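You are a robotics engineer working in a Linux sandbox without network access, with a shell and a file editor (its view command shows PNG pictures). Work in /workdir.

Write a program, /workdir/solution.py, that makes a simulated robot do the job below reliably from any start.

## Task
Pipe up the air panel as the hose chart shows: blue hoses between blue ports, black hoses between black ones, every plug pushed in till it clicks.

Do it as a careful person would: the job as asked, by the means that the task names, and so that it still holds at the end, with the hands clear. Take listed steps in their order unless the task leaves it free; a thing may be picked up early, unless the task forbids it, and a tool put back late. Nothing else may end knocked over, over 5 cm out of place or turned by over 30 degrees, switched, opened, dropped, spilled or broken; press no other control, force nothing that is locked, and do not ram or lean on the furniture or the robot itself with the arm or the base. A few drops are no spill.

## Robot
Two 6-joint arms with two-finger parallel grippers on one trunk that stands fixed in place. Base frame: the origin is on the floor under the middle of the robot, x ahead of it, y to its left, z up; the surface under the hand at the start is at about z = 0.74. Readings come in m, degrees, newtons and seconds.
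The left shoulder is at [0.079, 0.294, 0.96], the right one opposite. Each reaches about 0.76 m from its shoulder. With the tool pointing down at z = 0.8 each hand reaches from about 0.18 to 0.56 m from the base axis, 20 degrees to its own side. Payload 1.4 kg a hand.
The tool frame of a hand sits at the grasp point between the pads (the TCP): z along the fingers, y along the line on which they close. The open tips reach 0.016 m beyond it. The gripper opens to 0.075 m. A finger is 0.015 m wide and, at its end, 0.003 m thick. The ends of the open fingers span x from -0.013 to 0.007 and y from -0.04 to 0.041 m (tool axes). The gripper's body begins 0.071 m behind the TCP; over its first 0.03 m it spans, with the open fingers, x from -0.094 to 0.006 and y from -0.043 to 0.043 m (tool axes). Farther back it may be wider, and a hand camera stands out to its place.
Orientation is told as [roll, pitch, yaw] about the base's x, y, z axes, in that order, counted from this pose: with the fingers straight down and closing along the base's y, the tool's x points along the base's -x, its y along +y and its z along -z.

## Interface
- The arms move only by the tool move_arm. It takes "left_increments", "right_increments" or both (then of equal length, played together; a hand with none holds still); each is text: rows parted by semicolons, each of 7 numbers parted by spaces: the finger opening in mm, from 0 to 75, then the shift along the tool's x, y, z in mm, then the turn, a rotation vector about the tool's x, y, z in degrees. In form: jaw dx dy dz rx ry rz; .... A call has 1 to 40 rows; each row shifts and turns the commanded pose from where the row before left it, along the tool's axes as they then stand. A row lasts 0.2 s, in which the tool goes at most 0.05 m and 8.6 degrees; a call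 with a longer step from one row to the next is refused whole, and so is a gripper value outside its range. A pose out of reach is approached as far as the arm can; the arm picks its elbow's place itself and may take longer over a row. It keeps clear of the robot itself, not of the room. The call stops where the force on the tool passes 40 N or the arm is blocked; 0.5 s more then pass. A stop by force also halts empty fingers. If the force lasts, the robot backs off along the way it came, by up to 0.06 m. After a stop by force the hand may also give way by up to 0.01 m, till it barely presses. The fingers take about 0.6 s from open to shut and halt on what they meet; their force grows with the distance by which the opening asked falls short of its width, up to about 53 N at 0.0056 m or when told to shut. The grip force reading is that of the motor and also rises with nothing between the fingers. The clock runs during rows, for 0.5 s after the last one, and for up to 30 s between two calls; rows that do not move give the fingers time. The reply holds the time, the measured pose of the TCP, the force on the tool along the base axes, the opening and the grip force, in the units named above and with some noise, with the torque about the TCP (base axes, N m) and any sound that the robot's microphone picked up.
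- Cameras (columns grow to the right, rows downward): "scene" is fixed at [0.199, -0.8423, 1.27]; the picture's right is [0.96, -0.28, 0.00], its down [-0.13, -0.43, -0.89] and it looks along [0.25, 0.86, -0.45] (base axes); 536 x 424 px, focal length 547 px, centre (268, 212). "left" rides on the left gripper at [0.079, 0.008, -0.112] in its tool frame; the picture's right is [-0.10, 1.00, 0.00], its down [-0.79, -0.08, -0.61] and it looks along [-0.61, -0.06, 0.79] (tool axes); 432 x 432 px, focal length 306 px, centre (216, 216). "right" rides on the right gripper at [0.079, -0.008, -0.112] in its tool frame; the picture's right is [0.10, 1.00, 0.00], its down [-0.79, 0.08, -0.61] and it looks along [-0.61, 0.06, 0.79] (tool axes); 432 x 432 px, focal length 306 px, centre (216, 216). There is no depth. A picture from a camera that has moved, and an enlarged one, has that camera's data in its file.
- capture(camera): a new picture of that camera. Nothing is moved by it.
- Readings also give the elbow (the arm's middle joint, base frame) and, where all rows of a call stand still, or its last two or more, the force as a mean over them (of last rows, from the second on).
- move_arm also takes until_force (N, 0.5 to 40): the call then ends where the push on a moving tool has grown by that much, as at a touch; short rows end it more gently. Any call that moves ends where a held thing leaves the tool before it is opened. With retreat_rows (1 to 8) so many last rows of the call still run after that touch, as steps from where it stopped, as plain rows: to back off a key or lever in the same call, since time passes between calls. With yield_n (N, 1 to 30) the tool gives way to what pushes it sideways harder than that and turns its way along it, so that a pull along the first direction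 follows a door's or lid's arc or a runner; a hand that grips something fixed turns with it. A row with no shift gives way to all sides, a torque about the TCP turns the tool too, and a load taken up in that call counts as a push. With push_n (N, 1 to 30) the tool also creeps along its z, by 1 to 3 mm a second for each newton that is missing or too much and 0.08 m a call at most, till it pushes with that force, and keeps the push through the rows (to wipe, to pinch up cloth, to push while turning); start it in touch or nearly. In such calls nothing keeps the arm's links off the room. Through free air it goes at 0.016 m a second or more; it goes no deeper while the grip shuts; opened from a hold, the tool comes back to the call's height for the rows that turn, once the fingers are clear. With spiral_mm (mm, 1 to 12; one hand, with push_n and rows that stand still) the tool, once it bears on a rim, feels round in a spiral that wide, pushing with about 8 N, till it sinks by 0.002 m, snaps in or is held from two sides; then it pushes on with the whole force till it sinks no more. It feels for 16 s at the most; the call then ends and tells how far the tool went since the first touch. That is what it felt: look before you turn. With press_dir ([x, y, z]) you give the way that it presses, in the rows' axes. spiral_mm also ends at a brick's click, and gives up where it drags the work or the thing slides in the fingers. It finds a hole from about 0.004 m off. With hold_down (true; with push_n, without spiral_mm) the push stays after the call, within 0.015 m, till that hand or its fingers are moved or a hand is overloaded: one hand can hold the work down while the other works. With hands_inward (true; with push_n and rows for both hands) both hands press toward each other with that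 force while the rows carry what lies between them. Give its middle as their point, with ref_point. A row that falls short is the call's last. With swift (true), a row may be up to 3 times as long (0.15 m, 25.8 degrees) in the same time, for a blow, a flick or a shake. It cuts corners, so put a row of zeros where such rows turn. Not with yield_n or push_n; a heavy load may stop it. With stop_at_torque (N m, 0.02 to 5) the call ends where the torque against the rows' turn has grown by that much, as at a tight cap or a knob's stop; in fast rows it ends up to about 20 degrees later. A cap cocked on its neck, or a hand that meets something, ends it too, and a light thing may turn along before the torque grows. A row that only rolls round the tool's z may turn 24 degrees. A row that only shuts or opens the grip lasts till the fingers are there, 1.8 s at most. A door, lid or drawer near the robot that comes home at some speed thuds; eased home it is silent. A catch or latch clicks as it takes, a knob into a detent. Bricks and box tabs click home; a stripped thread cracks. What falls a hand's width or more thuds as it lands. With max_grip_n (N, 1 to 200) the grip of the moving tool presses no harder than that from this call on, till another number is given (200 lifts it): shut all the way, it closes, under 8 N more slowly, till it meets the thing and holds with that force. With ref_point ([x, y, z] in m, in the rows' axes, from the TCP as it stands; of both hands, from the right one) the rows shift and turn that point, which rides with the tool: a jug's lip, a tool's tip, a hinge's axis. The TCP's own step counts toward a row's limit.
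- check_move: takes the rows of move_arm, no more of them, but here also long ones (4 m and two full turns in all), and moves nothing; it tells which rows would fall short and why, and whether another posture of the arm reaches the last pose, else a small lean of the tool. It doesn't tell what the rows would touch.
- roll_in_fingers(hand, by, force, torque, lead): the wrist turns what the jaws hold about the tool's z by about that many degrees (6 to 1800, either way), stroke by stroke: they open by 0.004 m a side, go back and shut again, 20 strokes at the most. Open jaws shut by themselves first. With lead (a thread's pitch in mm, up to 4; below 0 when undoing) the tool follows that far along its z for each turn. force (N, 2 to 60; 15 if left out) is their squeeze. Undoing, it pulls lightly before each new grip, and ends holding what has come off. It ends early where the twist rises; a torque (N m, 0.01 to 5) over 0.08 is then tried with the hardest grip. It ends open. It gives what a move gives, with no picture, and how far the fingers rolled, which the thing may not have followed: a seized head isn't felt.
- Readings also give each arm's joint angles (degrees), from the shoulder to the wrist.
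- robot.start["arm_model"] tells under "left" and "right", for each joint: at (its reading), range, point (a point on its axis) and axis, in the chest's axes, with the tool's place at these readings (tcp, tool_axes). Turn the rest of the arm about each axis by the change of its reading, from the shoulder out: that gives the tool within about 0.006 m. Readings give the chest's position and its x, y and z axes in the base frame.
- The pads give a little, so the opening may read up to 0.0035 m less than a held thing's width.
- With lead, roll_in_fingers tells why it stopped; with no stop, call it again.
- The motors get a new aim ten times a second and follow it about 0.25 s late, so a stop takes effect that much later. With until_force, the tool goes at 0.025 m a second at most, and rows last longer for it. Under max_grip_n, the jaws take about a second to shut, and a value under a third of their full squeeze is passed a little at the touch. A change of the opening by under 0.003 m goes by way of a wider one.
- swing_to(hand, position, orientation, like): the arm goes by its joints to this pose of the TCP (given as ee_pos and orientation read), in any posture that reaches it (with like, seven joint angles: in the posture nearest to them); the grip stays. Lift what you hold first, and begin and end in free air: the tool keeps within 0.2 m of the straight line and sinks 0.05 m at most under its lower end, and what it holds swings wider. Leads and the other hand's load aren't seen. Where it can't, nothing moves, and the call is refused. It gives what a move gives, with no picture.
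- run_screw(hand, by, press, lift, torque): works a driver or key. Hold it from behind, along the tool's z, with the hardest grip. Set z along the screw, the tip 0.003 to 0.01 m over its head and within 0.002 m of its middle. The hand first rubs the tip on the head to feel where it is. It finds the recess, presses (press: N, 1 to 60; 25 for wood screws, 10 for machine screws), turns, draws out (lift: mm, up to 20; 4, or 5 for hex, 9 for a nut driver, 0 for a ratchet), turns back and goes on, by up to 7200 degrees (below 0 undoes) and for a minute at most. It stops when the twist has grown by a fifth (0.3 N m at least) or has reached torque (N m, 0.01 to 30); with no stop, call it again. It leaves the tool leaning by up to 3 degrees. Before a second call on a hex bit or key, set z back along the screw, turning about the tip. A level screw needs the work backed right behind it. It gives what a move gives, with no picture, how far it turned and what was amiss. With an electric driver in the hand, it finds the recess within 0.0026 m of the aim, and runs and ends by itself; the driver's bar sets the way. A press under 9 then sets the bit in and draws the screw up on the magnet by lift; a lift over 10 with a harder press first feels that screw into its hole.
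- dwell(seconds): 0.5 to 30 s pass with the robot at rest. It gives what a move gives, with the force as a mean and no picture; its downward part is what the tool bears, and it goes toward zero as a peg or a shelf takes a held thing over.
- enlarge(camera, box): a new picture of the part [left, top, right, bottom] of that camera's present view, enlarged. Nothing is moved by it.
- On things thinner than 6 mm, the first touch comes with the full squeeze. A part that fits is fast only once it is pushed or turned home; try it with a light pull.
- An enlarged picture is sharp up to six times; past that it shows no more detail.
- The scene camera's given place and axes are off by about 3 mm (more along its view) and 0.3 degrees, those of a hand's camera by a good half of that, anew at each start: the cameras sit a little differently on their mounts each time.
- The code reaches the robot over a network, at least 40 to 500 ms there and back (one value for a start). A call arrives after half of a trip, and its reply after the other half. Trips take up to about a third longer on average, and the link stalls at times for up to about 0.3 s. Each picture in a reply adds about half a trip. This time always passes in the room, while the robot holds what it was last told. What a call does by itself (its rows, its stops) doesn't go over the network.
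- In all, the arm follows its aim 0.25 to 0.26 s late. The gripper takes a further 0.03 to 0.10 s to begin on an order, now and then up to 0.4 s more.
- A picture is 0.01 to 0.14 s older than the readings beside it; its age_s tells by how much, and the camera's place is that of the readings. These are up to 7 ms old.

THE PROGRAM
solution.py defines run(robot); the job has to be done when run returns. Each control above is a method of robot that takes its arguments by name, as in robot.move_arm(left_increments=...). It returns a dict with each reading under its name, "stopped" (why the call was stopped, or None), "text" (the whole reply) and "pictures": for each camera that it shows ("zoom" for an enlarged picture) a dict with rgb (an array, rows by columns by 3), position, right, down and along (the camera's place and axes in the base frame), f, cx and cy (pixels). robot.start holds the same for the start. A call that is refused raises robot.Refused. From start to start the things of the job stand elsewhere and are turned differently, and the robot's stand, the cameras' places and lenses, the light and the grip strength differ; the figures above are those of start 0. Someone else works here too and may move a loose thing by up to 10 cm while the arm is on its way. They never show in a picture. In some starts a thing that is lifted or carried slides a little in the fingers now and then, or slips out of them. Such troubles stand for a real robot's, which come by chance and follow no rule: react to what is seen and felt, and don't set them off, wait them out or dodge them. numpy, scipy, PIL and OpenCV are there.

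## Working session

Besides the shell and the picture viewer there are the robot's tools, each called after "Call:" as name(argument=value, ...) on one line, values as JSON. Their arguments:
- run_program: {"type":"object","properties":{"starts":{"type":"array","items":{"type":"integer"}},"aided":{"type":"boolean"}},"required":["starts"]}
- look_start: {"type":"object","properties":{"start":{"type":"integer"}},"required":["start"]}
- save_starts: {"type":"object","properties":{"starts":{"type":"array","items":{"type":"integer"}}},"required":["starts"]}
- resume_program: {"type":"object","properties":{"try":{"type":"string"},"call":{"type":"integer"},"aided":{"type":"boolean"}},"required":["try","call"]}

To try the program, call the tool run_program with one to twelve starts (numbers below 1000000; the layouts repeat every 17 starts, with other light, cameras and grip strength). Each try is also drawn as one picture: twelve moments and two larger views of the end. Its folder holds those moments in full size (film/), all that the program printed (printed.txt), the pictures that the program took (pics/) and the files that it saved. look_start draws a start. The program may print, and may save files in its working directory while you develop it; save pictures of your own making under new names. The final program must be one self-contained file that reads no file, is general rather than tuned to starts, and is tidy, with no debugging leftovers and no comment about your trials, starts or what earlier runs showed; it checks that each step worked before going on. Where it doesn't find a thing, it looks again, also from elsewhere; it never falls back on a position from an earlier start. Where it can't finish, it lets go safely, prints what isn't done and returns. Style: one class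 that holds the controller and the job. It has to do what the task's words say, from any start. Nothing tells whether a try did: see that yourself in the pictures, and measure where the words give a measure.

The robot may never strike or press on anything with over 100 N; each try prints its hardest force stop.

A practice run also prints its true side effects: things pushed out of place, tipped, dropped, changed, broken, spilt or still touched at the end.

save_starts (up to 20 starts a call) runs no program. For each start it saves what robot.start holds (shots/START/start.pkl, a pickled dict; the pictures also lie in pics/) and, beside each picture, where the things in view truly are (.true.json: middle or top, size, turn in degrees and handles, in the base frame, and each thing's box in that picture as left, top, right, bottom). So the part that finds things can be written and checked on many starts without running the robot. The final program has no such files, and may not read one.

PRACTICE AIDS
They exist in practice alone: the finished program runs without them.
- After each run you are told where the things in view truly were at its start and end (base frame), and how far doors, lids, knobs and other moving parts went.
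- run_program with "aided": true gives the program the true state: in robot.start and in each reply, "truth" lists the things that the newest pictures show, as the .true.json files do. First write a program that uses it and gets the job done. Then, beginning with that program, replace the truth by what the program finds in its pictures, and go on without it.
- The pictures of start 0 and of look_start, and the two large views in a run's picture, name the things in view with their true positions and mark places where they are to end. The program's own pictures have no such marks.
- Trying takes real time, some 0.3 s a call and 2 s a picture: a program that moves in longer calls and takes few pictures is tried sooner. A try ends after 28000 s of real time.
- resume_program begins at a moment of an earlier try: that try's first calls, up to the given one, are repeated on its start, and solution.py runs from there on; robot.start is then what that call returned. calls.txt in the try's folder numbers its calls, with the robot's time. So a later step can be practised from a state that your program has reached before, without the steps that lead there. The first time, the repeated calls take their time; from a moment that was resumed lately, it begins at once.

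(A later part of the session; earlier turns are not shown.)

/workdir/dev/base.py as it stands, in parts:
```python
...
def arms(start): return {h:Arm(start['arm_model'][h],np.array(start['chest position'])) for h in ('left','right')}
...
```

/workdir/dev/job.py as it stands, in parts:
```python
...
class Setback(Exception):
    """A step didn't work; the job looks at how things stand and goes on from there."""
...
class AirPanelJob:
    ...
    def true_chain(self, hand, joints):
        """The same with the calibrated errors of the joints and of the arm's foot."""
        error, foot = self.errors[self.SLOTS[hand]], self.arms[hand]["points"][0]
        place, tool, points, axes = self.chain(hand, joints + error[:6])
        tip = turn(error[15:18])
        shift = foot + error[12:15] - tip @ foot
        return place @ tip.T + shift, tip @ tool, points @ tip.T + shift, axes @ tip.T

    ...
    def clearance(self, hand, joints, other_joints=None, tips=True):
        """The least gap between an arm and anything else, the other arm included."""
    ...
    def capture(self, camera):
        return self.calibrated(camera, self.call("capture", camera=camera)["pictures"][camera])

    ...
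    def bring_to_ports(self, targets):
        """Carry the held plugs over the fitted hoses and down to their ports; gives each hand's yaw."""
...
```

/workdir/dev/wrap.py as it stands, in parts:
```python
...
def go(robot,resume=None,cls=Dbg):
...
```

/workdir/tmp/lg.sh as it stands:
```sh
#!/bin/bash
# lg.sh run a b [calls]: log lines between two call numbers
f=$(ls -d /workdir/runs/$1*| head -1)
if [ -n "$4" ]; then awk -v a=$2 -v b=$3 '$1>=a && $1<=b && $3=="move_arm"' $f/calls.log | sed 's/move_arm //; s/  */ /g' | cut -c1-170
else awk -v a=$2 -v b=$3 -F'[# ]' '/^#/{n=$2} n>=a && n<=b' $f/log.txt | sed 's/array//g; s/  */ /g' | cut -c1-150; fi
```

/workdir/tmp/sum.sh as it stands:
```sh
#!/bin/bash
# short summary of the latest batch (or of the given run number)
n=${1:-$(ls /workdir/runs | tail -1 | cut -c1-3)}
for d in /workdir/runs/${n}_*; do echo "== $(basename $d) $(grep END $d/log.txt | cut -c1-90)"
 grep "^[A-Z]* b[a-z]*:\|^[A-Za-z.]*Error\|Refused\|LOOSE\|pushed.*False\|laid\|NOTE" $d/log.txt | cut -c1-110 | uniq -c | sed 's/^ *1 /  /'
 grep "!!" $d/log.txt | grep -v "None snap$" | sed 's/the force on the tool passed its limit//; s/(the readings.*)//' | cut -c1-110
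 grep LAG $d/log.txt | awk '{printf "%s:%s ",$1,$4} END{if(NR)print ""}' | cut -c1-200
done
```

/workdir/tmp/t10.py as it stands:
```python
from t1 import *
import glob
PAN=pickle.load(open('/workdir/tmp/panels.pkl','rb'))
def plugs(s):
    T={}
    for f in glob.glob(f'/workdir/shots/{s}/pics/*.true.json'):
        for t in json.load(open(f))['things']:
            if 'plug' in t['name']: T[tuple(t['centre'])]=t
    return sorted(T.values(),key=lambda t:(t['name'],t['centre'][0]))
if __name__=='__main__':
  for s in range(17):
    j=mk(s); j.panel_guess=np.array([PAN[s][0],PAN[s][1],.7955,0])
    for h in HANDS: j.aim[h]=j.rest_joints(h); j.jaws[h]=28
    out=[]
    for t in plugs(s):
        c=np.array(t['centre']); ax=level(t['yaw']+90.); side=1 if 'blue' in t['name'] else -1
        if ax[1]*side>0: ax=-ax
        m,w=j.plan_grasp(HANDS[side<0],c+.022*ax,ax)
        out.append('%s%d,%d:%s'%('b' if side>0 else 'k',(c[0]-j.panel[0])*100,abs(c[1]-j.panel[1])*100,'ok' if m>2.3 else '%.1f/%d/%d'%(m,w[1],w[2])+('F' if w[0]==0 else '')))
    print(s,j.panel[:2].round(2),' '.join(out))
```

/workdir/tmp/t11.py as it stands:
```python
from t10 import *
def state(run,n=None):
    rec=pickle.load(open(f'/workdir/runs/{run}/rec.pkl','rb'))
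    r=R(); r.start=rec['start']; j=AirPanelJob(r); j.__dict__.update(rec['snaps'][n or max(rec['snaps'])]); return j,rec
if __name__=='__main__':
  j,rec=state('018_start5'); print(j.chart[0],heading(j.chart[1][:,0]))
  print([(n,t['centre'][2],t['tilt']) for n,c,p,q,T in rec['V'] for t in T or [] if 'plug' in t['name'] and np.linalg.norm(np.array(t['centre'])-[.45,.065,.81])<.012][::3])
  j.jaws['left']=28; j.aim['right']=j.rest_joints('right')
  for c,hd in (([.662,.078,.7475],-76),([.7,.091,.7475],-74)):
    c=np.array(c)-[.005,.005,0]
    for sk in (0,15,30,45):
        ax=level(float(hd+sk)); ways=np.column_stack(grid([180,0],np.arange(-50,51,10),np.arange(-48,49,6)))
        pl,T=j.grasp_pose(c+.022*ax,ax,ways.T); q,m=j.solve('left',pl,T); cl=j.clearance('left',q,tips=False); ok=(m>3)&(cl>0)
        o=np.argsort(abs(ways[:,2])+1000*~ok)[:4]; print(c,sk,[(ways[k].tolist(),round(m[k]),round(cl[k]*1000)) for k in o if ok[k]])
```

Call:
run_program(starts=[170,171,172,173,174,176,178,180,182,185,186,193], aided=true)

```text
start 170: the program ran to its end; ended at 998 s after 557 calls; force stops 0; side effects: none; picture: runs/030_start170/film.png
truly, at the start (base frame, m): blue air hose middle [0.416, 0.358, 0.744]; blue hose plug middle [0.385, 0.253, 0.746], turned -6.0 degrees; blue hose plug middle [0.423, 0.247, 0.746], turned -3.0 degrees; black air hose middle [0.295, -0.293, 0.742]; black hose plug middle [0.316, -0.184, 0.746], turned -22.0 degrees; black hose plug middle [0.353, -0.199, 0.746], turned -22.0 degrees; blue air hose middle [0.448, 0.381, 0.744]; blue hose plug middle [0.467, 0.271, 0.747], turned 9.0 degrees; blue hose plug middle [0.505, 0.286, 0.746], turned 22.0 degrees; black air hose middle [0.466, -0.336, 0.743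]; black hose plug middle [0.46, -0.226, 0.746], turned -6.0 degrees; black hose plug middle [0.5, -0.231, 0.746], turned -4.0 degrees; blue air hose middle [0.669, 0.365, 0.743]; blue hose plug middle [0.592, 0.285, 0.746], turned 142.0 degrees; blue hose plug middle [0.625, 0.263, 0.746], turned 144.0 degrees; black air hose middle [0.634, -0.319, 0.743]
truly, at the end (base frame, m): blue air hose middle [0.541, 0.09, 0.868]; blue hose plug middle [0.45, 0.115, 0.807], turned 144.0 degrees; blue hose plug middle [0.53, 0.03, 0.807], turned 172.0 degrees; black air hose middle [0.55, 0.01, 0.88]; black hose plug middle [0.575, -0.075, 0.807], turned 61.0 degrees; black hose plug middle [0.45, 0.013, 0.807], turned 14.0 degrees; blue air hose middle [0.465, -0.037, 0.824]; blue hose plug middle [0.53, -0.075, 0.807], turned -167.0 degrees; blue hose plug middle [0.449, 0.047, 0.807], turned -168.0 degrees; black air hose middle [0.509, 0.068, 0.907]; black hose plug middle [0.45, 0.081, 0.808], turned -15.0 degrees; black hose plug middle [0.575, 0.03, 0.807], turned 49.0 degrees; blue air hose middle [0.464, 0.065, 0.832]; blue hose plug middle [0.45, -0.021, 0.807], turned 146.0 degrees; blue hose plug middle [0.53, 0.136, 0.807], turned 135.0 degrees; black air hose middle [0.549, 0.039, 0.876]

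start 171: the program ran to its end; ended at 1989 s after 1027 calls; force stops 0; side effects: none; picture: runs/030_start171/film.png
truly, at the start (base frame, m): blue air hose middle [0.308, 0.235, 0.743]; blue hose plug middle [0.274, 0.129, 0.746], turned 168.0 degrees; blue hose plug middle [0.313, 0.124, 0.746], turned 170.0 degrees; black air hose middle [0.32, -0.349, 0.743]; black hose plug middle [0.263, -0.253, 0.746], turned 22.0 degrees; black hose plug middle [0.301, -0.239, 0.746], turned 24.0 degrees; blue air hose middle [0.42, 0.265, 0.743]; blue hose plug middle [0.424, 0.154, 0.746], turned -173.0 degrees; blue hose plug middle [0.463, 0.163, 0.746], turned -170.0 degrees; black air hose middle [0.408, -0.375, 0.743]; black hose plug middle [0.411, -0.264, 0.746], turned -10.0 degrees; black hose plug middle [0.45, -0.273, 0.746], turned -8.0 degrees; blue air hose middle [0.563, 0.25, 0.743]; blue hose plug middle [0.515, 0.15, 0.746], turned 160.0 degrees; blue hose plug middle [0.554, 0.14, 0.746], turned 163.0 degrees; black air hose middle [0.603, -0.372, 0.743]
truly, at the end (base frame, m): blue air hose middle [0.495, -0.03, 0.877]; blue hose plug middle [0.4, 0.015, 0.807], turned 133.0 degrees; blue hose plug middle [0.48, -0.07, 0.807], turned 146.0 degrees; black air hose middle [0.433, -0.159, 0.817]; black hose plug middle [0.4, -0.087, 0.807], turned -15.0 degrees; black hose plug middle [0.525, -0.175, 0.807], turned 54.0 degrees; blue air hose middle [0.414, -0.137, 0.824]; blue hose plug middle [0.48, -0.175, 0.807], turned -151.0 degrees; blue hose plug middle [0.4, -0.053, 0.807], turned 179.0 degrees; black air hose middle [0.452, -0.016, 0.839]; black hose plug middle [0.4, -0.018, 0.807], turned -3.0 degrees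; black hose plug middle [0.525, -0.07, 0.807], turned 36.0 degrees; blue air hose middle [0.563, 0.25, 0.743]; blue hose plug middle [0.515, 0.15, 0.746], turned 160.0 degrees; blue hose plug middle [0.554, 0.14, 0.746], turned 163.0 degrees; black air hose middle [0.5, -0.044, 0.852]

start 172: the program ran to its end; ended at 1094 s after 504 calls; force stops 0; side effects: none; picture: runs/030_start172/film.png
truly, at the start (base frame, m): blue air hose middle [0.315, 0.281, 0.743]; blue hose plug middle [0.358, 0.18, 0.746], turned -146.0 degrees; blue hose plug middle [0.392, 0.202, 0.746], turned -147.0 degrees; black air hose middle [0.395, -0.355, 0.743]; black hose plug middle [0.378, -0.246, 0.746], turned 0.0 degrees; black hose plug middle [0.418, -0.247, 0.746], turned 2.0 degrees; blue air hose middle [0.508, 0.303, 0.743]; blue hose plug middle [0.468, 0.2, 0.746], turned 165.0 degrees; blue hose plug middle [0.507, 0.192, 0.746], turned 167.0 degrees; black air hose middle [0.508, -0.37, 0.743]; black hose plug middle [0.457, -0.271, 0.746], turned 19.0 degrees; black hose plug middle [0.495, -0.26, 0.746], turned 21.0 degrees; blue air hose middle [0.607, 0.313, 0.743]; blue hose plug middle [0.578, 0.206, 0.746], turned 170.0 degrees; blue hose plug middle [0.618, 0.203, 0.746], turned 173.0 degrees; black air hose middle [0.565, -0.331, 0.743]
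truly, at the end (base frame, m): blue air hose middle [0.453, 0.019, 0.858]; blue hose plug middle [0.45, -0.071, 0.807], turned 174.0 degrees; blue hose plug middle [0.53, 0.085, 0.807], turned 131.0 degrees; black air hose middle [0.505, -0.083, 0.848]; black hose plug middle [0.45, -0.037, 0.807], turned -6.0 degrees; black hose plug middle [0.575, -0.125, 0.807], turned 47.0 degrees; blue air hose middle [0.531, 0.019, 0.894]; blue hose plug middle [0.45, 0.065, 0.807], turned 130.0 degrees; blue hose plug middle [0.53, -0.02, 0.807], turned 167.0 degrees; black air hose middle [0.536, 0.004, 0.89]; black hose plug middle [0.451, -0.105, 0.807], turned 35.0 degrees; black hose plug middle [0.575, 0.085, 0.807], turned 2.0 degrees; blue air hose middle [0.515, -0.08, 0.864]; blue hose plug middle [0.45, -0.003, 0.807], turned -178.0 degrees; blue hose plug middle [0.53, -0.125, 0.807], turned -176.0 degrees; black air hose middle [0.546, 0.064, 0.845]

start 173: the program ran to its end; ended at 1563 s after 738 calls; force stops 0; side effects: none; picture: runs/030_start173/film.png
truly, at the start (base frame, m): blue air hose middle [0.455, 0.21, 0.743]; blue hose plug middle [0.357, 0.156, 0.746], turned 131.0 degrees; blue hose plug middle [0.414, 0.098, 0.746], turned 149.0 degrees; black air hose middle [0.395, -0.479, 0.743]; black hose plug middle [0.388, -0.369, 0.746], turned -5.0 degrees; black hose plug middle [0.428, -0.373, 0.746], turned -3.0 degrees; blue air hose middle [0.507, 0.231, 0.746]; blue hose plug middle [0.486, 0.123, 0.746], turned 167.0 degrees; blue hose plug middle [0.511, 0.127, 0.747], turned -154.0 degrees; black air hose middle [0.477, -0.431, 0.743]; black hose plug middle [0.469, -0.321, 0.746], turned -4.0 degrees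; black hose plug middle [0.509, -0.325, 0.746], turned -2.0 degrees; blue air hose middle [0.685, 0.146, 0.743]; blue hose plug middle [0.662, 0.038, 0.746], turned 174.0 degrees; blue hose plug middle [0.702, 0.037, 0.746], turned 176.0 degrees; black air hose middle [0.668, -0.453, 0.743]
truly, at the end (base frame, m): blue air hose middle [0.516, -0.067, 0.903]; blue hose plug middle [0.45, -0.035, 0.807], turned 121.0 degrees; blue hose plug middle [0.53, -0.12, 0.807], turned 173.0 degrees; black air hose middle [0.5, -0.087, 0.866]; black hose plug middle [0.45, -0.069, 0.808], turned -15.0 degrees; black hose plug middle [0.575, -0.12, 0.808], turned 36.0 degrees; blue air hose middle [0.531, -0.149, 0.884]; blue hose plug middle [0.45, -0.103, 0.807], turned 84.0 degrees; blue hose plug middle [0.53, -0.225, 0.807], turned -39.0 degrees; black air hose middle [0.486, -0.203, 0.829]; black hose plug middle [0.45, -0.137, 0.807], turned -2.0 degrees; black hose plug middle [0.575, -0.225, 0.807], turned 44.0 degrees; blue air hose middle [0.685, 0.146, 0.743]; blue hose plug middle [0.662, 0.038, 0.746], turned 174.0 degrees; blue hose plug middle [0.702, 0.037, 0.746], turned 176.0 degrees; black air hose middle [0.668, -0.453, 0.743]

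start 174: the program ran to its end; ended at 1144 s after 520 calls; force stops 0; side effects: none; picture: runs/030_start174/film.png
truly, at the start (base frame, m): blue air hose middle [0.286, 0.124, 0.743]; blue hose plug middle [0.263, 0.016, 0.746], turned 174.0 degrees; blue hose plug middle [0.303, 0.015, 0.746], turned 176.0 degrees; black air hose middle [0.328, -0.436, 0.743]; black hose plug middle [0.33, -0.325, 0.746], turned -10.0 degrees; black hose plug middle [0.369, -0.333, 0.746], turned -8.0 degrees; blue air hose middle [0.385, 0.239, 0.743]; blue hose plug middle [0.381, 0.129, 0.746], turned -176.0 degrees; blue hose plug middle [0.421, 0.134, 0.746], turned -174.0 degrees; black air hose middle [0.481, -0.47, 0.743]; black hose plug middle [0.421, -0.376, 0.746], turned 24.0 degrees; black hose plug middle [0.458, -0.361, 0.746], turned 26.0 degrees; blue air hose middle [0.488, 0.208, 0.743]; blue hose plug middle [0.511, 0.1, 0.746], turned -162.0 degrees; blue hose plug middle [0.548, 0.116, 0.746], turned -159.0 degrees; black air hose middle [0.575, -0.476, 0.743]
truly, at the end (base frame, m): blue air hose middle [0.462, -0.107, 0.903]; blue hose plug middle [0.48, -0.015, 0.807], turned 139.0 degrees; blue hose plug middle [0.4, -0.17, 0.808], turned 138.0 degrees; black air hose middle [0.458, -0.087, 0.908]; black hose plug middle [0.4, -0.069, 0.807], turned -3.0 degrees; black hose plug middle [0.525, -0.12, 0.808], turned 63.0 degrees; blue air hose middle [0.425, -0.106, 0.828]; blue hose plug middle [0.48, -0.12, 0.808], turned 166.0 degrees; blue hose plug middle [0.4, -0.035, 0.807], turned 137.0 degrees; black air hose middle [0.486, -0.143, 0.891]; black hose plug middle [0.525, -0.225, 0.807], turned 46.0 degrees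; black hose plug middle [0.4, -0.137, 0.807], turned 46.0 degrees; blue air hose middle [0.408, -0.188, 0.821]; blue hose plug middle [0.48, -0.225, 0.807], turned -153.0 degrees; blue hose plug middle [0.4, -0.103, 0.807], turned 162.0 degrees; black air hose middle [0.486, -0.118, 0.89]

start 176: the program ran to its end; ended at 1125 s after 506 calls; force stops 1, the hardest at 40 N; side effects: none; picture: runs/030_start176/film.png
truly, at the start (base frame, m): blue air hose middle [0.362, 0.3, 0.745]; blue hose plug middle [0.287, 0.219, 0.746], turned -32.0 degrees; blue hose plug middle [0.319, 0.198, 0.746], turned -33.0 degrees; black air hose middle [0.321, -0.376, 0.744]; black hose plug middle [0.23, -0.303, 0.746], turned 41.0 degrees; black hose plug middle [0.3, -0.264, 0.747], turned 13.0 degrees; blue air hose middle [0.372, 0.299, 0.745]; blue hose plug middle [0.386, 0.188, 0.747], turned -155.0 degrees; blue hose plug middle [0.417, 0.2, 0.746], turned -165.0 degrees; black air hose middle [0.329, -0.338, 0.744]; black hose plug middle [0.345, -0.226, 0.746], turned 163.0 degrees; black hose plug middle [0.383, -0.243, 0.746], turned 161.0 degrees; blue air hose middle [0.505, 0.284, 0.743]; blue hose plug middle [0.475, 0.178, 0.746], turned 170.0 degrees; blue hose plug middle [0.514, 0.174, 0.746], turned 172.0 degrees; black air hose middle [0.559, -0.361, 0.743]
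truly, at the end (base frame, m): blue air hose middle [0.444, -0.04, 0.871]; blue hose plug middle [0.35, -0.003, 0.807], turned 169.0 degrees; blue hose plug middle [0.43, -0.125, 0.808], turned 165.0 degrees; black air hose middle [0.421, 0.033, 0.902]; black hose plug middle [0.35, 0.031, 0.807], turned -16.0 degrees; black hose plug middle [0.475, -0.02, 0.807], turned 49.0 degrees; blue air hose middle [0.361, 0.018, 0.826]; blue hose plug middle [0.43, 0.085, 0.807], turned -41.0 degrees; blue hose plug middle [0.351, -0.071, 0.808], turned -20.0 degrees; black air hose middle [0.445, -0.038, 0.883]; black hose plug middle [0.475, -0.125, 0.807], turned 45.0 degrees; black hose plug middle [0.35, -0.037, 0.807], turned 6.0 degrees; blue air hose middle [0.364, -0.004, 0.817]; blue hose plug middle [0.43, -0.02, 0.807], turned 147.0 degrees; blue hose plug middle [0.35, 0.065, 0.807], turned 124.0 degrees; black air hose middle [0.445, -0.014, 0.885]

start 178: the program ran to its end; ended at 903 s after 480 calls; force stops 0; side effects: none; picture: runs/030_start178/film.png
truly, at the start (base frame, m): blue air hose middle [0.317, 0.278, 0.743]; blue hose plug middle [0.351, 0.173, 0.746], turned -152.0 degrees; blue hose plug middle [0.386, 0.192, 0.746], turned -153.0 degrees; black air hose middle [0.326, -0.399, 0.743]; black hose plug middle [0.33, -0.288, 0.746], turned -11.0 degrees; black hose plug middle [0.369, -0.297, 0.746], turned -9.0 degrees; blue air hose middle [0.44, 0.283, 0.743]; blue hose plug middle [0.431, 0.173, 0.746], turned 12.0 degrees; blue hose plug middle [0.471, 0.177, 0.746], turned -175.0 degrees; black air hose middle [0.435, -0.398, 0.743]; black hose plug middle [0.431, -0.287, 0.746], turned -7.0 degrees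; black hose plug middle [0.471, -0.293, 0.746], turned -4.0 degrees; blue air hose middle [0.516, 0.247, 0.743]; blue hose plug middle [0.557, 0.144, 0.746], turned -149.0 degrees; blue hose plug middle [0.591, 0.166, 0.746], turned -148.0 degrees; black air hose middle [0.552, -0.384, 0.743]
truly, at the end (base frame, m): blue air hose middle [0.468, -0.141, 0.827]; blue hose plug middle [0.53, -0.175, 0.807], turned -157.0 degrees; blue hose plug middle [0.45, -0.053, 0.807], turned 172.0 degrees; black air hose middle [0.49, -0.042, 0.862]; black hose plug middle [0.575, 0.035, 0.807], turned -35.0 degrees; black hose plug middle [0.45, -0.155, 0.807], turned 46.0 degrees; blue air hose middle [0.468, -0.057, 0.824]; blue hose plug middle [0.53, -0.07, 0.807], turned 172.0 degrees; blue hose plug middle [0.45, 0.015, 0.807], turned 133.0 degrees; black air hose middle [0.507, -0.039, 0.908]; black hose plug middle [0.45, -0.019, 0.807], turned -20.0 degrees; black hose plug middle [0.575, -0.07, 0.807], turned 50.0 degrees; blue air hose middle [0.455, -0.035, 0.851]; blue hose plug middle [0.45, -0.121, 0.807], turned 162.0 degrees; blue hose plug middle [0.53, 0.035, 0.807], turned 126.0 degrees; black air hose middle [0.543, -0.094, 0.89]

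start 180: the program ran to its end; ended at 1026 s after 513 calls; force stops 1, the hardest at 40 N; side effects: none; picture: runs/030_start180/film.png
truly, at the start (base frame, m): blue air hose middle [0.262, 0.357, 0.743]; blue hose plug middle [0.258, 0.247, 0.746], turned -176.0 degrees; blue hose plug middle [0.298, 0.253, 0.746], turned -174.0 degrees; black air hose middle [0.309, -0.287, 0.743]; black hose plug middle [0.286, -0.179, 0.746], turned 3.0 degrees; black hose plug middle [0.326, -0.178, 0.746], turned 5.0 degrees; blue air hose middle [0.413, 0.358, 0.743]; blue hose plug middle [0.38, 0.252, 0.746], turned 168.0 degrees; blue hose plug middle [0.419, 0.247, 0.746], turned 171.0 degrees; black air hose middle [0.425, -0.326, 0.743]; black hose plug middle [0.416, -0.215, 0.746], turned -4.0 degrees; black hose plug middle [0.456, -0.219, 0.746], turned -2.0 degrees; blue air hose middle [0.661, 0.31, 0.743]; blue hose plug middle [0.609, 0.213, 0.746], turned 161.0 degrees; blue hose plug middle [0.647, 0.2, 0.746], turned 161.0 degrees; black air hose middle [0.532, -0.339, 0.743]
truly, at the end (base frame, m): blue air hose middle [0.483, -0.021, 0.891]; blue hose plug middle [0.4, 0.048, 0.807], turned 158.0 degrees; blue hose plug middle [0.48, -0.075, 0.808], turned -180.0 degrees; black air hose middle [0.454, -0.043, 0.844]; black hose plug middle [0.4, 0.013, 0.807], turned 19.0 degrees; black hose plug middle [0.525, -0.075, 0.807], turned 50.0 degrees; blue air hose middle [0.448, 0.062, 0.852]; blue hose plug middle [0.4, 0.115, 0.807], turned 134.0 degrees; blue hose plug middle [0.48, 0.03, 0.807], turned 145.0 degrees; black air hose middle [0.495, 0.117, 0.844]; black hose plug middle [0.525, 0.031, 0.807], turned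 57.0 degrees; black hose plug middle [0.4, 0.081, 0.807], turned 3.0 degrees; blue air hose middle [0.475, 0.042, 0.895]; blue hose plug middle [0.48, 0.136, 0.807], turned 144.0 degrees; blue hose plug middle [0.4, -0.021, 0.807], turned 150.0 degrees; black air hose middle [0.489, 0.043, 0.89]

start 182: the program ran to its end; ended at 1010 s after 562 calls; force stops 1, the hardest at 367 N; side effects: none; picture: runs/030_start182/film.png
truly, at the start (base frame, m): blue air hose middle [0.432, 0.272, 0.743]; blue hose plug middle [0.368, 0.182, 0.746], turned 153.0 degrees; blue hose plug middle [0.405, 0.165, 0.746], turned 155.0 degrees; black air hose middle [0.353, -0.301, 0.744]; black hose plug middle [0.315, -0.198, 0.746], turned 11.0 degrees; black hose plug middle [0.354, -0.191, 0.746], turned -171.0 degrees; blue air hose middle [0.521, 0.294, 0.745]; blue hose plug middle [0.453, 0.209, 0.746], turned -26.0 degrees; blue hose plug middle [0.499, 0.181, 0.747], turned -41.0 degrees; black air hose middle [0.396, -0.373, 0.743]; black hose plug middle [0.363, -0.267, 0.746], turned 8.0 degrees; black hose plug middle [0.403, -0.262, 0.746], turned 11.0 degrees; blue air hose middle [0.528, 0.265, 0.743]; blue hose plug middle [0.551, 0.157, 0.746], turned 26.0 degrees; blue hose plug middle [0.588, 0.172, 0.746], turned 19.0 degrees; black air hose middle [0.598, -0.404, 0.743]
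truly, at the end (base frame, m): blue air hose middle [0.524, -0.101, 0.9]; blue hose plug middle [0.45, -0.053, 0.807], turned 168.0 degrees; blue hose plug middle [0.53, -0.175, 0.807], turned 178.0 degrees; black air hose middle [0.527, -0.045, 0.893]; black hose plug middle [0.45, -0.155, 0.807], turned 32.0 degrees; black hose plug middle [0.575, 0.035, 0.807], turned 2.0 degrees; blue air hose middle [0.512, 0.005, 0.831]; blue hose plug middle [0.45, 0.015, 0.808], turned 171.0 degrees; blue hose plug middle [0.53, -0.07, 0.807], turned 142.0 degrees; black air hose middle [0.506, 0.005, 0.868]; black hose plug middle [0.45, -0.019, 0.808], turned -50.0 degrees; black hose plug middle [0.575, -0.07, 0.807], turned 56.0 degrees; blue air hose middle [0.456, -0.03, 0.862]; blue hose plug middle [0.45, -0.121, 0.807], turned 155.0 degrees; blue hose plug middle [0.53, 0.035, 0.807], turned 134.0 degrees; black air hose middle [0.543, -0.089, 0.885]

start 185: the program ran to its end; ended at 869 s after 494 calls; force stops 0; side effects: none; picture: runs/030_start185/film.png
truly, at the start (base frame, m): blue air hose middle [0.395, 0.343, 0.744]; blue hose plug middle [0.331, 0.255, 0.746], turned -24.0 degrees; blue hose plug middle [0.365, 0.235, 0.746], turned -23.0 degrees; black air hose middle [0.323, -0.284, 0.743]; black hose plug middle [0.341, -0.175, 0.746], turned -18.0 degrees; black hose plug middle [0.379, -0.189, 0.746], turned -16.0 degrees; blue air hose middle [0.43, 0.388, 0.744]; blue hose plug middle [0.446, 0.277, 0.747], turned -119.0 degrees; blue hose plug middle [0.478, 0.292, 0.746], turned 14.0 degrees; black air hose middle [0.503, -0.334, 0.743]; black hose plug middle [0.465, -0.23, 0.746], turned 11.0 degrees;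 black hose plug middle [0.505, -0.224, 0.746], turned 13.0 degrees; blue air hose middle [0.621, 0.348, 0.743]; blue hose plug middle [0.563, 0.253, 0.746], turned 154.0 degrees; blue hose plug middle [0.601, 0.239, 0.746], turned 157.0 degrees; black air hose middle [0.614, -0.301, 0.743]
truly, at the end (base frame, m): blue air hose middle [0.461, 0.077, 0.841]; blue hose plug middle [0.53, 0.135, 0.807], turned -48.0 degrees; blue hose plug middle [0.45, -0.021, 0.807], turned -4.0 degrees; black air hose middle [0.493, 0.055, 0.848]; black hose plug middle [0.575, 0.135, 0.807], turned -1.0 degrees; black hose plug middle [0.45, -0.055, 0.807], turned 38.0 degrees; blue air hose middle [0.474, 0.043, 0.826]; blue hose plug middle [0.53, 0.03, 0.807], turned -180.0 degrees; blue hose plug middle [0.45, 0.115, 0.808], turned 131.0 degrees; black air hose middle [0.545, 0.115, 0.846]; black hose plug middle [0.575, 0.03, 0.807], turned 47.0 degrees; black hose plug middle [0.45, 0.081, 0.807], turned -1.0 degrees; blue air hose middle [0.534, 0.008, 0.885]; blue hose plug middle [0.45, 0.047, 0.807], turned 160.0 degrees; blue hose plug middle [0.53, -0.075, 0.807], turned -144.0 degrees; black air hose middle [0.532, 0.008, 0.896]

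start 186: the program ran to its end; ended at 1274 s after 658 calls; force stops 5, the hardest at 48 N; side effects: none; picture: runs/030_start186/film.png
truly, at the start (base frame, m): blue air hose middle [0.223, 0.271, 0.743]; blue hose plug middle [0.252, 0.164, 0.746], turned -159.0 degrees; blue hose plug middle [0.288, 0.182, 0.746], turned -157.0 degrees; black air hose middle [0.29, -0.417, 0.743]; black hose plug middle [0.271, -0.308, 0.746], turned 1.0 degrees; black hose plug middle [0.311, -0.308, 0.746], turned 3.0 degrees; blue air hose middle [0.343, 0.266, 0.743]; blue hose plug middle [0.369, 0.158, 0.746], turned -161.0 degrees; blue hose plug middle [0.406, 0.174, 0.746], turned -158.0 degrees; black air hose middle [0.361, -0.419, 0.743]; black hose plug middle [0.347, -0.309, 0.746], turned 5.0 degrees; black hose plug middle [0.387, -0.311, 0.746], turned -3.0 degrees; blue air hose middle [0.482, 0.258, 0.743]; blue hose plug middle [0.482, 0.147, 0.746], turned -174.0 degrees; blue hose plug middle [0.522, 0.154, 0.746], turned -172.0 degrees; black air hose middle [0.432, -0.396, 0.743]
truly, at the end (base frame, m): blue air hose middle [0.389, -0.059, 0.907]; blue hose plug middle [0.351, -0.121, 0.808], turned -10.0 degrees; blue hose plug middle [0.43, 0.035, 0.809], turned -33.0 degrees; black air hose middle [0.419, -0.099, 0.901]; black hose plug middle [0.475, -0.175, 0.807], turned 52.0 degrees; black hose plug middle [0.35, -0.087, 0.807], turned 45.0 degrees; blue air hose middle [0.361, -0.139, 0.821]; blue hose plug middle [0.43, -0.175, 0.808], turned -179.0 degrees; blue hose plug middle [0.35, -0.053, 0.807], turned 161.0 degrees; black air hose middle [0.431, 0.011, 0.855]; black hose plug middle [0.475, -0.07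, 0.808], turned 47.0 degrees; black hose plug middle [0.35, -0.019, 0.807], turned 59.0 degrees; blue air hose middle [0.369, -0.055, 0.828]; blue hose plug middle [0.43, -0.07, 0.807], turned 177.0 degrees; blue hose plug middle [0.35, 0.015, 0.807], turned 126.0 degrees; black air hose middle [0.395, -0.042, 0.85]

start 193: the program ran to its end; ended at 1295 s after 740 calls; force stops 0; side effects: none; picture: runs/030_start193/film.png
truly, at the start (base frame, m): blue air hose middle [0.362, 0.3, 0.745]; blue hose plug middle [0.287, 0.219, 0.746], turned -32.0 degrees; blue hose plug middle [0.319, 0.198, 0.746], turned -33.0 degrees; black air hose middle [0.321, -0.376, 0.744]; black hose plug middle [0.23, -0.303, 0.746], turned 41.0 degrees; black hose plug middle [0.3, -0.264, 0.747], turned 13.0 degrees; blue air hose middle [0.372, 0.299, 0.745]; blue hose plug middle [0.386, 0.188, 0.747], turned -155.0 degrees; blue hose plug middle [0.417, 0.2, 0.746], turned -165.0 degrees; black air hose middle [0.329, -0.338, 0.744]; black hose plug middle [0.345, -0.226, 0.746], turned 163.0 degrees; black hose plug middle [0.383, -0.243, 0.746], turned 161.0 degrees; blue air hose middle [0.505, 0.284, 0.743]; blue hose plug middle [0.475, 0.178, 0.746], turned 170.0 degrees; blue hose plug middle [0.514, 0.174, 0.746], turned 172.0 degrees; black air hose middle [0.559, -0.361, 0.743]
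truly, at the end (base frame, m): blue air hose middle [0.44, -0.047, 0.883]; blue hose plug middle [0.35, -0.003, 0.807], turned 167.0 degrees; blue hose plug middle [0.43, -0.125, 0.807], turned 169.0 degrees; black air hose middle [0.421, 0.037, 0.898]; black hose plug middle [0.35, 0.031, 0.807], turned -15.0 degrees; black hose plug middle [0.475, -0.02, 0.807], turned 46.0 degrees; blue air hose middle [0.283, 0.2, 0.745]; blue hose plug middle [0.382, 0.164, 0.747], turned -39.0 degrees; blue hose plug middle [0.392, 0.194, 0.747], turned 93.0 degrees; black air hose middle [0.388, -0.107, 0.815]; black hose plug middle [0.35, -0.037, 0.807], turned -9.0 degrees; black hose plug middle [0.475, -0.125, 0.807], turned 34.0 degrees; blue air hose middle [0.391, 0.003, 0.827]; blue hose plug middle [0.43, -0.02, 0.808], turned 148.0 degrees; blue hose plug middle [0.35, 0.065, 0.807], turned 128.0 degrees; black air hose middle [0.483, -0.008, 0.831]
```

```bash
cd /workdir; tmp/sum.sh 030
```

```text
== 030_start170 #557 t998 END seated [0, 1, 2, 3, 4, 5, 6, 7, 8, 9, 10, 11]
  #98 t173  NOTE buried [0.416 0.225 0.747]
  #246 t450  NOTE lay_out 153
  #260 t480  NOTE done True [0.318 0.355 0.743]
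  #420 t756  pushed right False calls 8 gap [-5.7 -4.3  8.5] 
  #466 t829  NOTE lay_out 79
  #483 t865  NOTE done True [0.625 0.35  0.743]
== 030_start171 #1027 t1988 END seated [0, 1, 2, 3, 7, 8, 9, 10, 11]
  EJECT blue: a move was out of reach
  STOPPER black: the hanging plug was lost from sight
  #395 t877  pushed right False calls 8 gap [-0.2 -1.9  5.2] 
  #423 t915  pushed right False calls 8 gap [0.8 0.3 7. ] 
  #449 t951  pushed right False calls 8 gap [-0.9  0.7  6.7] 
  #470 t981  pushed right False calls 8 gap [ 0.4 -1.1  8.4] 
  STOPPER black: the plug doesn't click into VALVE 3 black
  #498 t1025  pushed right False calls 8 gap [0.3 0.7 7.2] 
  #523 t1059  pushed right False calls 8 gap [0.1 0.6 6.9] 
  #541 t1086  pushed right False calls 8 gap [-0.3  1.1  7.2] 
  #559 t1113  pushed right False calls 8 gap [1.2 0.2 8.8] 
  STOPPER black: the plug doesn't click into VALVE 3 black
  #571 t1139  laid [ 0.508 -0.257  0.8  ]
  #617 t1226  laid [ 0.509 -0.247  0.811]
      2 STOPPER black: the plug isn't where it was
      4 STOPPER black: no loose black plug is to be seen within reach
  #841 t1722  pushed right False calls 8 gap [-0.1  0.1  7.2] 
  #870 t1761  pushed right False calls 8 gap [2.6 3.8 7.3] 
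  #896 t1796  pushed right False calls 8 gap [-0.2  0.7  6.4] 
  #919 t1828  pushed right False calls 8 gap [ 0.3 -0.1  7.8] 
  STOPPER black: the plug doesn't click into VALVE 3 black
  #948 t1875  pushed right False calls 8 gap [-0.1  0.1  6.7] 
  #972 t1908  pushed right False calls 8 gap [-0.5 -0.8  6.2] 
  #997 t1942  pushed right False calls 8 gap [ 0.6 -0.5  7.2] 
  #1023 t1977  pushed right False calls 8 gap [-1.1  0.2  6.5] 
  STOPPER black: the plug doesn't click into VALVE 3 black
  STOPPER black: there is no place to lay the plug down
#281:251 #344:38 
== 030_start172 #504 t1094 END seated [0, 1, 2, 3, 4, 5, 6, 7, 8, 9, 10, 11]
  EJECT blue: the hanging plug was lost from sight
  #401 t890  pushed right False calls 8 gap [-0.3  0.7  6.8] 
#363:38 
== 030_start173 #738 t1563 END seated [0, 1, 2, 3, 8, 9, 10, 11]
  #94 t197  NOTE buried [0.406 0.076 0.746]
  #246 t479  NOTE buried [0.515 0.101 0.746]
  EJECT blue: the left hand holds no plug (opening 9.0 mm)
  #291 t587  NOTE lay_out 226
  #305 t621  NOTE done True [0.329 0.21  0.741]
  #405 t809  NOTE lay_out 116
  #405 t809  NOTE done False [0.329 0.21  0.741]
  STOPPER black: the plug isn't where it was
  #424 t850  NOTE lay_out 109
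  #424 t850  NOTE done False [ 0.629 -0.333  0.746]
  #437 t883  NOTE lay_out 9
  #437 t883  NOTE done False [ 0.629 -0.333  0.746]
  STOPPER black: no loose black plug is to be seen within reach
  #454 t919  NOTE lay_out 116
  #454 t919  NOTE done False [ 0.629 -0.333  0.746]
  #467 t951  NOTE lay_out 0
  #467 t951  NOTE done False [ 0.629 -0.333  0.746]
  STOPPER black: no loose black plug is to be seen within reach
  #484 t988  NOTE lay_out 127
  #484 t988  NOTE done False [ 0.629 -0.333  0.746]
  #497 t1019  NOTE lay_out 18
  #497 t1019  NOTE done False [ 0.629 -0.333  0.746]
  STOPPER black: no loose black plug is to be seen within reach
  #514 t1056  NOTE lay_out 113
  #514 t1056  NOTE done False [ 0.629 -0.333  0.746]
  #527 t1086  NOTE lay_out 12
  #527 t1086  NOTE done False [ 0.629 -0.333  0.746]
  STOPPER black: no loose black plug is to be seen within reach
  #544 t1122  NOTE lay_out 124
  #544 t1122  NOTE done False [ 0.629 -0.333  0.746]
  #557 t1153  NOTE lay_out 13
  #557 t1153  NOTE done False [ 0.629 -0.333  0.746]
  STOPPER black: no loose black plug is to be seen within reach
  #574 t1188  NOTE lay_out 102
  #574 t1188  NOTE done False [ 0.629 -0.333  0.746]
  #587 t1220  NOTE lay_out 6
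  #587 t1220  NOTE done False [ 0.629 -0.333  0.746]
  STOPPER black: no loose black plug is to be seen within reach
  #604 t1256  NOTE lay_out 112
  #604 t1256  NOTE done False [ 0.629 -0.333  0.746]
  #617 t1286  NOTE lay_out 8
  #617 t1286  NOTE done False [ 0.629 -0.333  0.746]
  STOPPER black: no loose black plug is to be seen within reach
  #634 t1323  NOTE lay_out 109
  #634 t1323  NOTE done False [ 0.629 -0.333  0.746]
  #647 t1355  NOTE lay_out 0
  #647 t1355  NOTE done False [ 0.629 -0.333  0.746]
  STOPPER black: no loose black plug is to be seen within reach
  #664 t1391  NOTE lay_out 117
  #664 t1391  NOTE done False [ 0.629 -0.333  0.746]
  #677 t1423  NOTE lay_out 8
  #677 t1423  NOTE done False [ 0.629 -0.333  0.746]
  STOPPER black: no loose black plug is to be seen within reach
  #694 t1459  NOTE lay_out 113
  #694 t1459  NOTE done False [ 0.629 -0.333  0.746]
  #707 t1489  NOTE lay_out 0
  #707 t1489  NOTE done False [ 0.629 -0.333  0.746]
  STOPPER black: no loose black plug is to be seen within reach
  #724 t1526  NOTE lay_out 120
  #724 t1526  NOTE done False [ 0.629 -0.333  0.746]
  #737 t1558  NOTE lay_out 6
  #737 t1558  NOTE done False [ 0.629 -0.333  0.746]
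  STOPPER black: no loose black plug is to be seen within reach
#272 t539   !! move_arm None thud, thud
== 030_start174 #520 t1144 END seated [0, 1, 2, 3, 4, 5, 6, 7, 8, 9, 10, 11]
  #490 t1088  pushed right False calls 8 gap [1.3 0.9 6.7] 
== 030_start176 #506 t1125 END seated [0, 1, 2, 3, 4, 5, 6, 7, 8, 9, 10, 11]
  #32 t69  NOTE buried [ 0.341 -0.206  0.748]
  #34 t71  NOTE buried [ 0.379 -0.221  0.748]
  #100 t206  NOTE buried [0.379 0.167 0.748]
  #102 t208  NOTE buried [0.409 0.18  0.748]
  EJECT black: a move was stopped in row 1 (right hand): the force on the tool passed its limit at 40 N (the rea
  #257 t552  NOTE buried [0.379 0.167 0.748]
  #259 t554  NOTE buried [0.409 0.179 0.748]
  #261 t557  NOTE buried [0.293 0.181 0.748]
  EJECT blue: a move was out of reach
  #419 t919  NOTE lay_out 81
  #432 t956  NOTE done True [0.221 0.261 0.744]
#186 t384   !! move_arm stopped in row 1 (right hand):  at 40 N ; the commanded pose is now the measured one N
#313:78 
== 030_start178 #480 t903 END seated [0, 1, 2, 3, 4, 5, 6, 7, 8, 9, 10, 11]
== 030_start180 #513 t1025 END seated [0, 1, 2, 3, 4, 5, 6, 7, 8, 9, 10, 11]
  EJECT blue: a move was stopped in row 1 (left hand): the force on the tool passed its limit at 40 N (the readi
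  #308 t627  pushed left False calls 8 gap [-0.6 -0.4  6.7] 
  #415 t827  pushed right False calls 8 gap [ 1.5 -1.4  7.4] 
#255 t498   !! move_arm stopped in row 1 (left hand):  at 40 N ; the commanded pose is now the measured one No
#291:54 
== 030_start182 #562 t1010 END seated [0, 1, 2, 3, 4, 5, 6, 7, 8, 9, 10, 11]
  FEED blue: a move was stopped in row 23 (left hand): the force on the tool passed its limit at 367 N (the read
  #448 t794  pushed right False calls 8 gap [6.3 5.8 5.3] 
  #466 t818  pushed right False calls 8 gap [0.5 0.  6.8] 
#150 t279   !! move_arm stopped in row 23 (left hand):  at 367 N ; the commanded pose is now the measured one 
#150:205 
== 030_start185 #494 t869 END seated [0, 1, 2, 3, 4, 5, 6, 7, 8, 9, 10, 11]
  #104 t178  NOTE buried [0.352 0.215 0.747]
  #106 t180  NOTE buried [0.447 0.256 0.747]
  #392 t684  NOTE buried [0.343 0.215 0.747]
  #394 t685  NOTE buried [0.328 0.243 0.747]
  #406 t708  NOTE lay_out 100
  #421 t741  NOTE done True [0.515 0.304 0.743]
== 030_start186 #658 t1274 END seated [0, 1, 2, 3, 4, 5, 6, 7, 8, 9, 10, 11]
  EJECT black: a move was stopped in row 1 (right hand): the force on the tool passed its limit at 40 N (the rea
  EJECT blue: a move was out of reach
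  STOPPER blue: a move was stopped in row 2 (left hand): the force on the tool passed its limit at 48 N (the rea
  STOPPER blue: the left hand holds no plug (opening 0.0 mm)
  STOPPER blue: the plug isn't where it was
  #488 t952  NOTE lay_out 20
  STOPPER blue: a move was stopped in row 1 (left hand): the force on the tool passed its limit at 40 N (the rea
  #514 t1004  NOTE lay_out 17
  STOPPER blue: a move was stopped in row 1 (left hand): the force on the tool passed its limit at 40 N (the rea
  #541 t1057  NOTE lay_out 22
  #554 t1090  NOTE done True [0.212 0.24  0.742]
  #566 t1115  NOTE buried [0.306 0.429 0.746]
  STOPPER blue: a move was stopped in row 13 (right hand): the force on the tool passed its limit at 45 N (the r
#172 t314   !! move_arm stopped in row 1 (right hand):  at 40 N ; the commanded pose is now the measured one N
#424 t827   !! move_arm stopped in row 2 (left hand):  at 48 N ; the commanded pose is now the measured one No
#493 t964   !! move_arm stopped in row 1 (left hand):  at 40 N ; the commanded pose is now the measured one No
#520 t1017   !! move_arm stopped in row 1 (left hand):  at 40 N ; the commanded pose is now the measured one N
#655 t1267   !! move_arm stopped in row 13 (right hand):  at 45 N ; the commanded pose is now the measured one
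#305:82 #655:245 
== 030_start193 #740 t1295 END seated [0, 1, 2, 3, 7, 8, 9, 10, 11]
  #32 t56  NOTE buried [ 0.381 -0.219  0.748]
  EJECT blue: a move was out of reach
  #406 t719  pushed right False calls 8 gap [0.1 0.4 6. ] 
  #430 t744  pushed right False calls 8 gap [0.  0.8 7.6] 
  #462 t776  pushed right False calls 8 gap [0.1 0.6 7. ] 
  #488 t802  pushed right False calls 8 gap [ 0.6 -0.1  6.1] 
  STOPPER black: the plug doesn't click into VALVE 3 black
  #495 t819  laid [ 0.426 -0.194  0.801]
  STOPPER black: a move was stopped in row 4 (right hand): the held thing left the tool; the commanded pose is n
  STOPPER black: the right hand holds no plug (opening 0.0 mm)
  STOPPER black: the plug isn't where it was
  STOPPER black: a move was stopped in row 18 (right hand): the held thing left the tool; the commanded pose is 
  STOPPER black: the right hand holds no plug (opening 0.1 mm)
      4 STOPPER black: the plug isn't where it was
  STOPPER black: no loose black plug is to be seen within reach
  STOPPER black: the plug isn't where it was
#530 t871   !! move_arm stopped in row 4 (right hand): the held thing left the tool; the commanded pose is now
#587 t974   !! move_arm stopped in row 18 (right hand): the held thing left the tool; the commanded pose is no
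#297:73 #359:25 #529:20 #530:26 #587:219 
```

```bash
cd /workdir
tmp/lg.sh 030_start182 140 152 | cut -c1-220; tmp/lg.sh 030_start182 147 152 c | cut -c1-220; grep -A14 "^150 " runs/030_start182/full.log | cut -c1-250
```

```text
#141 t265 hanging c [0.387 0.169 0.891] err [-8.3 5.9 0.5] tilt 2/2 moved [-8.9 14.5 -3.5]
#144 t269 hanging c [0.392 0.161 0.892] err [-5.4 3.4 2.2] tilt 1/2 moved [ 5.2 -7.8 1.6]
#147 t271 hanging c [0.392 0.161 0.892] err [-4.8 3.4 2.5] tilt 1/2 moved [0.6 0. 0.3]
#148 t274 grip right c [0.392 0.161 0.892] err [-4.8 3.4 2.5] tilt 1/2 w 0.0113
#149 t274 held right True tip [23.3 -0. 24.3] ang 30.3 side -0.0 out 26.3 off -1.1 c [0.391 0.161 0.893] err [-6. 3.2 2.5] tilt 2/2
#149 t274 STEP (0, 8) held ['left', 'right'] seated [1, 9]
#150 t279 LAG 205 ['bring_to_ports', 'bring_to_ports', 'travel'] ('left', 'aim', ([34., 4., 99., 20., 80., -5.]), 'is', ([ 18., 4., 91., 27., 94., -43
#150 t279 !! move_arm stopped in row 23 (left hand): the force on the tool passed its limit at 367 N (the readings are from after the stop); the comma
FEED blue: a move was stopped in row 23 (left hand): the force on the tool passed its limit at 367 N (the readings are from after the stop); the comma
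#150 t279 STEP (0, 8) held ['left', 'right'] seated [1, 9]
#152 t286 at ports {'left': 0, 'right': 8} {'left': -47, 'right': 12}
148 273.5 | r [0.384 0.155 0.903] lag [-2.7 -0.5 -6.2] F [2.7, 5.5, -0.3] w 11.3 
150 279.3 | l [0.521 0.204 1.091] lag [ 93.4 175.9 49.7] F [4.8, -0.9, 3.0] w 11.3 | r [ 0.523 -0.052 1.152] lag [ 8.4 13.7 113.5] F [3.3, 0.9, 1.2] w 11.3 
151 282.9 | l [0.435 0.033 1.039] lag [ 4.5 1.8 -1. ] F [4.2, -2.9, 1.7] w 11.3 | r [ 0.514 -0.069 1.041] lag [ 0.6 -2. 2. ] F [-2.0, -2.0, 1.8] w 11.3 
152 286.1 | l [0.435 0.032 0.881] lag [ 4.7 -0.4 3.5] F [-0.7, -0.5, 3.5] w 11.2 | r [ 0.513 -0.071 0.88 ] lag [-2.7 -3.3 -2.7] F [-0.4, 0.2, 3.1] w 11.2 
150 t: 279.3
left_ee_pos: [0.5227, 0.1923, 1.1092]
left_orientation: [49.2, -36.4, -76.1]
left_ft_force: [4.8, -0.9, 3.0]
left_torque: [0.03, 0.14, 0.01]
left_width: 0.0113
left_grip_force: 52.9
left_joint angles: [18.2, 4.1, 0.0, 90.9, 26.8, 94.2, -43.1]
left_elbow: [0.0982, 0.2903, 1.2234]
right_ee_pos: [0.5257, -0.0532, 1.163]
right_orientation: [18.9, -78.4, -2.3]
right_ft_force: [3.3, 0.9, 1.2]
right_torque: [0.06, -0.02, -0.04]
right_width: 0.0113
right_grip_force: 53.3
```

```bash
cd /workdir/tmp; cat > t33.py <<'EOF'
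from t11 import *
import sys
j,rec=state('030_start182',149)
j.state.update({h+'_width':.0113 for h in HANDS})
print({h:np.degrees(j.aim[h]).round() for h in HANDS}); print(np.degrees(j.arms['left']['range']).round().T)
class Stop(Exception): pass
def play(paths,*a,**k):
    for i in range(0,25,2):
        print(i,*[(np.degrees(paths[h][i]).round().astype(int),j.true_chain(h,paths[h][i])[0].round(2)) for h in paths],'cl %.0f'%(1000*j.clearance('left',paths['left'][i],paths['right'][i])))
    raise Stop
j.play=play
try: j.bring_to_ports({'left':0,'right':8})
except Stop: pass
EOF
python3 t33.py
```

```text
{'left': array([ 38., -29., 114.,   5., 128., -98.]), 'right': array([ 59.,  30., 102., -16., 108.,   7.])}
[[-148.  -88.    2.  -88.    2. -118.]
 [ 173.  118.  175.   88.  178.  118.]]
0 (array([ 38, -29, 114,   5, 128, -98]), array([0.4 , 0.21, 1.27])) (array([ 59,  30, 102, -16, 108,   7]), array([0.39, 0.16, 0.91])) cl 93
2 (array([ 32, -22, 108,  11, 123, -90]), array([0.43, 0.22, 1.24])) (array([ 53,  24,  99, -14, 108,   7]), array([0.44, 0.13, 0.98])) cl 78
4 (array([ 27, -16, 103,  16, 118, -82]), array([0.46, 0.23, 1.22])) (array([ 48,  19,  96, -12, 108,   7]), array([0.47, 0.09, 1.04])) cl 63
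6 (array([ 23, -10,  99,  20, 114, -75]), array([0.48, 0.24, 1.19])) (array([ 44,  15,  94,  -9, 108,   7]), array([0.5 , 0.06, 1.1 ])) cl 77
8 (array([ 20,  -6,  96,  23, 109, -67]), array([0.5 , 0.24, 1.16])) (array([ 40,  12,  92,  -7, 108,   7]), array([0.51, 0.02, 1.13])) cl 109
10 (array([ 19,  -2,  94,  25, 105, -59]), array([0.51, 0.24, 1.13])) (array([ 37,   9,  91,  -4, 108,   8]), array([ 0.52, -0.01,  1.16])) cl 113
12 (array([ 18,   1,  92,  27, 101, -52]), array([0.52, 0.23, 1.11])) (array([ 34,   7,  90,  -2, 108,   8]), array([ 0.52, -0.04,  1.18])) cl 116
14 (array([ 18,   4,  92,  28,  97, -44]), array([0.52, 0.22, 1.09])) (array([ 32,   6,  89,   1, 108,   8]), array([ 0.53, -0.06,  1.18])) cl 115
16 (array([ 19,   5,  92,  28,  93, -36]), array([0.51, 0.19, 1.07])) (array([ 31,   6,  89,   3, 108,   8]), array([ 0.53, -0.07,  1.17])) cl 114
18 (array([ 21,   6,  92,  27,  90, -29]), array([0.5 , 0.16, 1.06])) (array([ 30,   6,  90,   6, 108,   8]), array([ 0.53, -0.08,  1.15])) cl 112
20 (array([ 25,   6,  94,  26,  86, -21]), array([0.49, 0.12, 1.05])) (array([ 30,   8,  91,   8, 108,   8]), array([ 0.53, -0.08,  1.13])) cl 109
22 (array([ 29,   5,  96,  23,  83, -13]), array([0.46, 0.08, 1.04])) (array([ 31,  10,  92,  11, 108,   8]), array([ 0.52, -0.07,  1.09])) cl 76
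24 (array([34,  4, 99, 20, 80, -5]), array([0.43, 0.03, 1.04])) (array([ 32,  13,  94,  13, 109,   9]), array([ 0.51, -0.07,  1.04])) cl 46
```

```bash
cd /workdir; cat > solution.py <<'EOF'
import sys; sys.path.insert(0,'/workdir/dev')
import wrap
from job import *
class P(wrap.Dbg):
    def run(s):
        play=s.play
        def slow(paths,*a,**k):
            for c in ('scene','left','right'): s.capture(c)
            for a_,b in ((0,7),(6,11),(10,13),(12,15),(14,17)):
                play({h:p[a_:b] for h,p in paths.items()},.02)
                for c in ('scene','left','right'): s.capture(c)
            raise Setback('done')
        s.play=slow
        s.bring_to_ports({'left':0,'right':8})
def run(robot): wrap.go(robot,('030_start182',149),cls=P)
EOF
```

```text
(no output)
```

Call:
resume_program(try="030_start182", call=149)

```text
start 182: the program ran to its end; ended at 289 s after 23 calls; force stops 0; side effects: blue hose a is still touched; blue hose b is still touched; blue hose is still touched; picture: runs/031_start182/film.png
truly, at the start (base frame, m): blue air hose middle [0.432, 0.272, 0.743]; blue hose plug middle [0.368, 0.182, 0.746], turned 153.0 degrees; blue hose plug middle [0.405, 0.165, 0.746], turned 155.0 degrees; black air hose middle [0.353, -0.301, 0.744]; black hose plug middle [0.315, -0.198, 0.746], turned 11.0 degrees; black hose plug middle [0.354, -0.191, 0.746], turned -171.0 degrees; blue air hose middle [0.521, 0.294, 0.745]; blue hose plug middle [0.453, 0.209, 0.746], turned -26.0 degrees; blue hose plug middle [0.499, 0.181, 0.747], turned -41.0 degrees; black air hose middle [0.396, -0.373, 0.743]; black hose plug middle [0.363, -0.267, 0.746], turned 8.0 degrees; black hose plug middle [0.403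, -0.262, 0.746], turned 11.0 degrees; blue air hose middle [0.528, 0.265, 0.743]; blue hose plug middle [0.551, 0.157, 0.746], turned 26.0 degrees; blue hose plug middle [0.588, 0.172, 0.746], turned 19.0 degrees; black air hose middle [0.598, -0.404, 0.743]
truly, at the end (base frame, m): blue air hose middle [0.434, 0.271, 0.743]; blue hose plug middle [0.368, 0.182, 0.746], turned 153.0 degrees; blue hose plug middle [0.404, 0.164, 0.746], turned -25.0 degrees; black air hose middle [0.411, -0.274, 0.743]; black hose plug middle [0.324, -0.205, 0.747], turned -137.0 degrees; black hose plug middle [0.352, -0.185, 0.747], turned 38.0 degrees; blue air hose middle [0.516, 0.011, 1.187]; blue hose plug middle [0.546, 0.153, 1.082], turned 143.0 degrees; blue hose plug middle [0.537, -0.054, 1.139], turned 144.0 degrees; black air hose middle [0.516, -0.012, 0.9]; black hose plug middle [0.449, -0.018, 0.808], turned -50.0 degrees; black hose plug middle [0.575, -0.07, 0.807], turned 56.0 degrees; blue air hose middle [0.528, 0.266, 0.743]; blue hose plug middle [0.548, 0.162, 0.747], turned -154.0 degrees; blue hose plug middle [0.589, 0.168, 0.747], turned 21.0 degrees; black air hose middle [0.598, -0.404, 0.743]
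```

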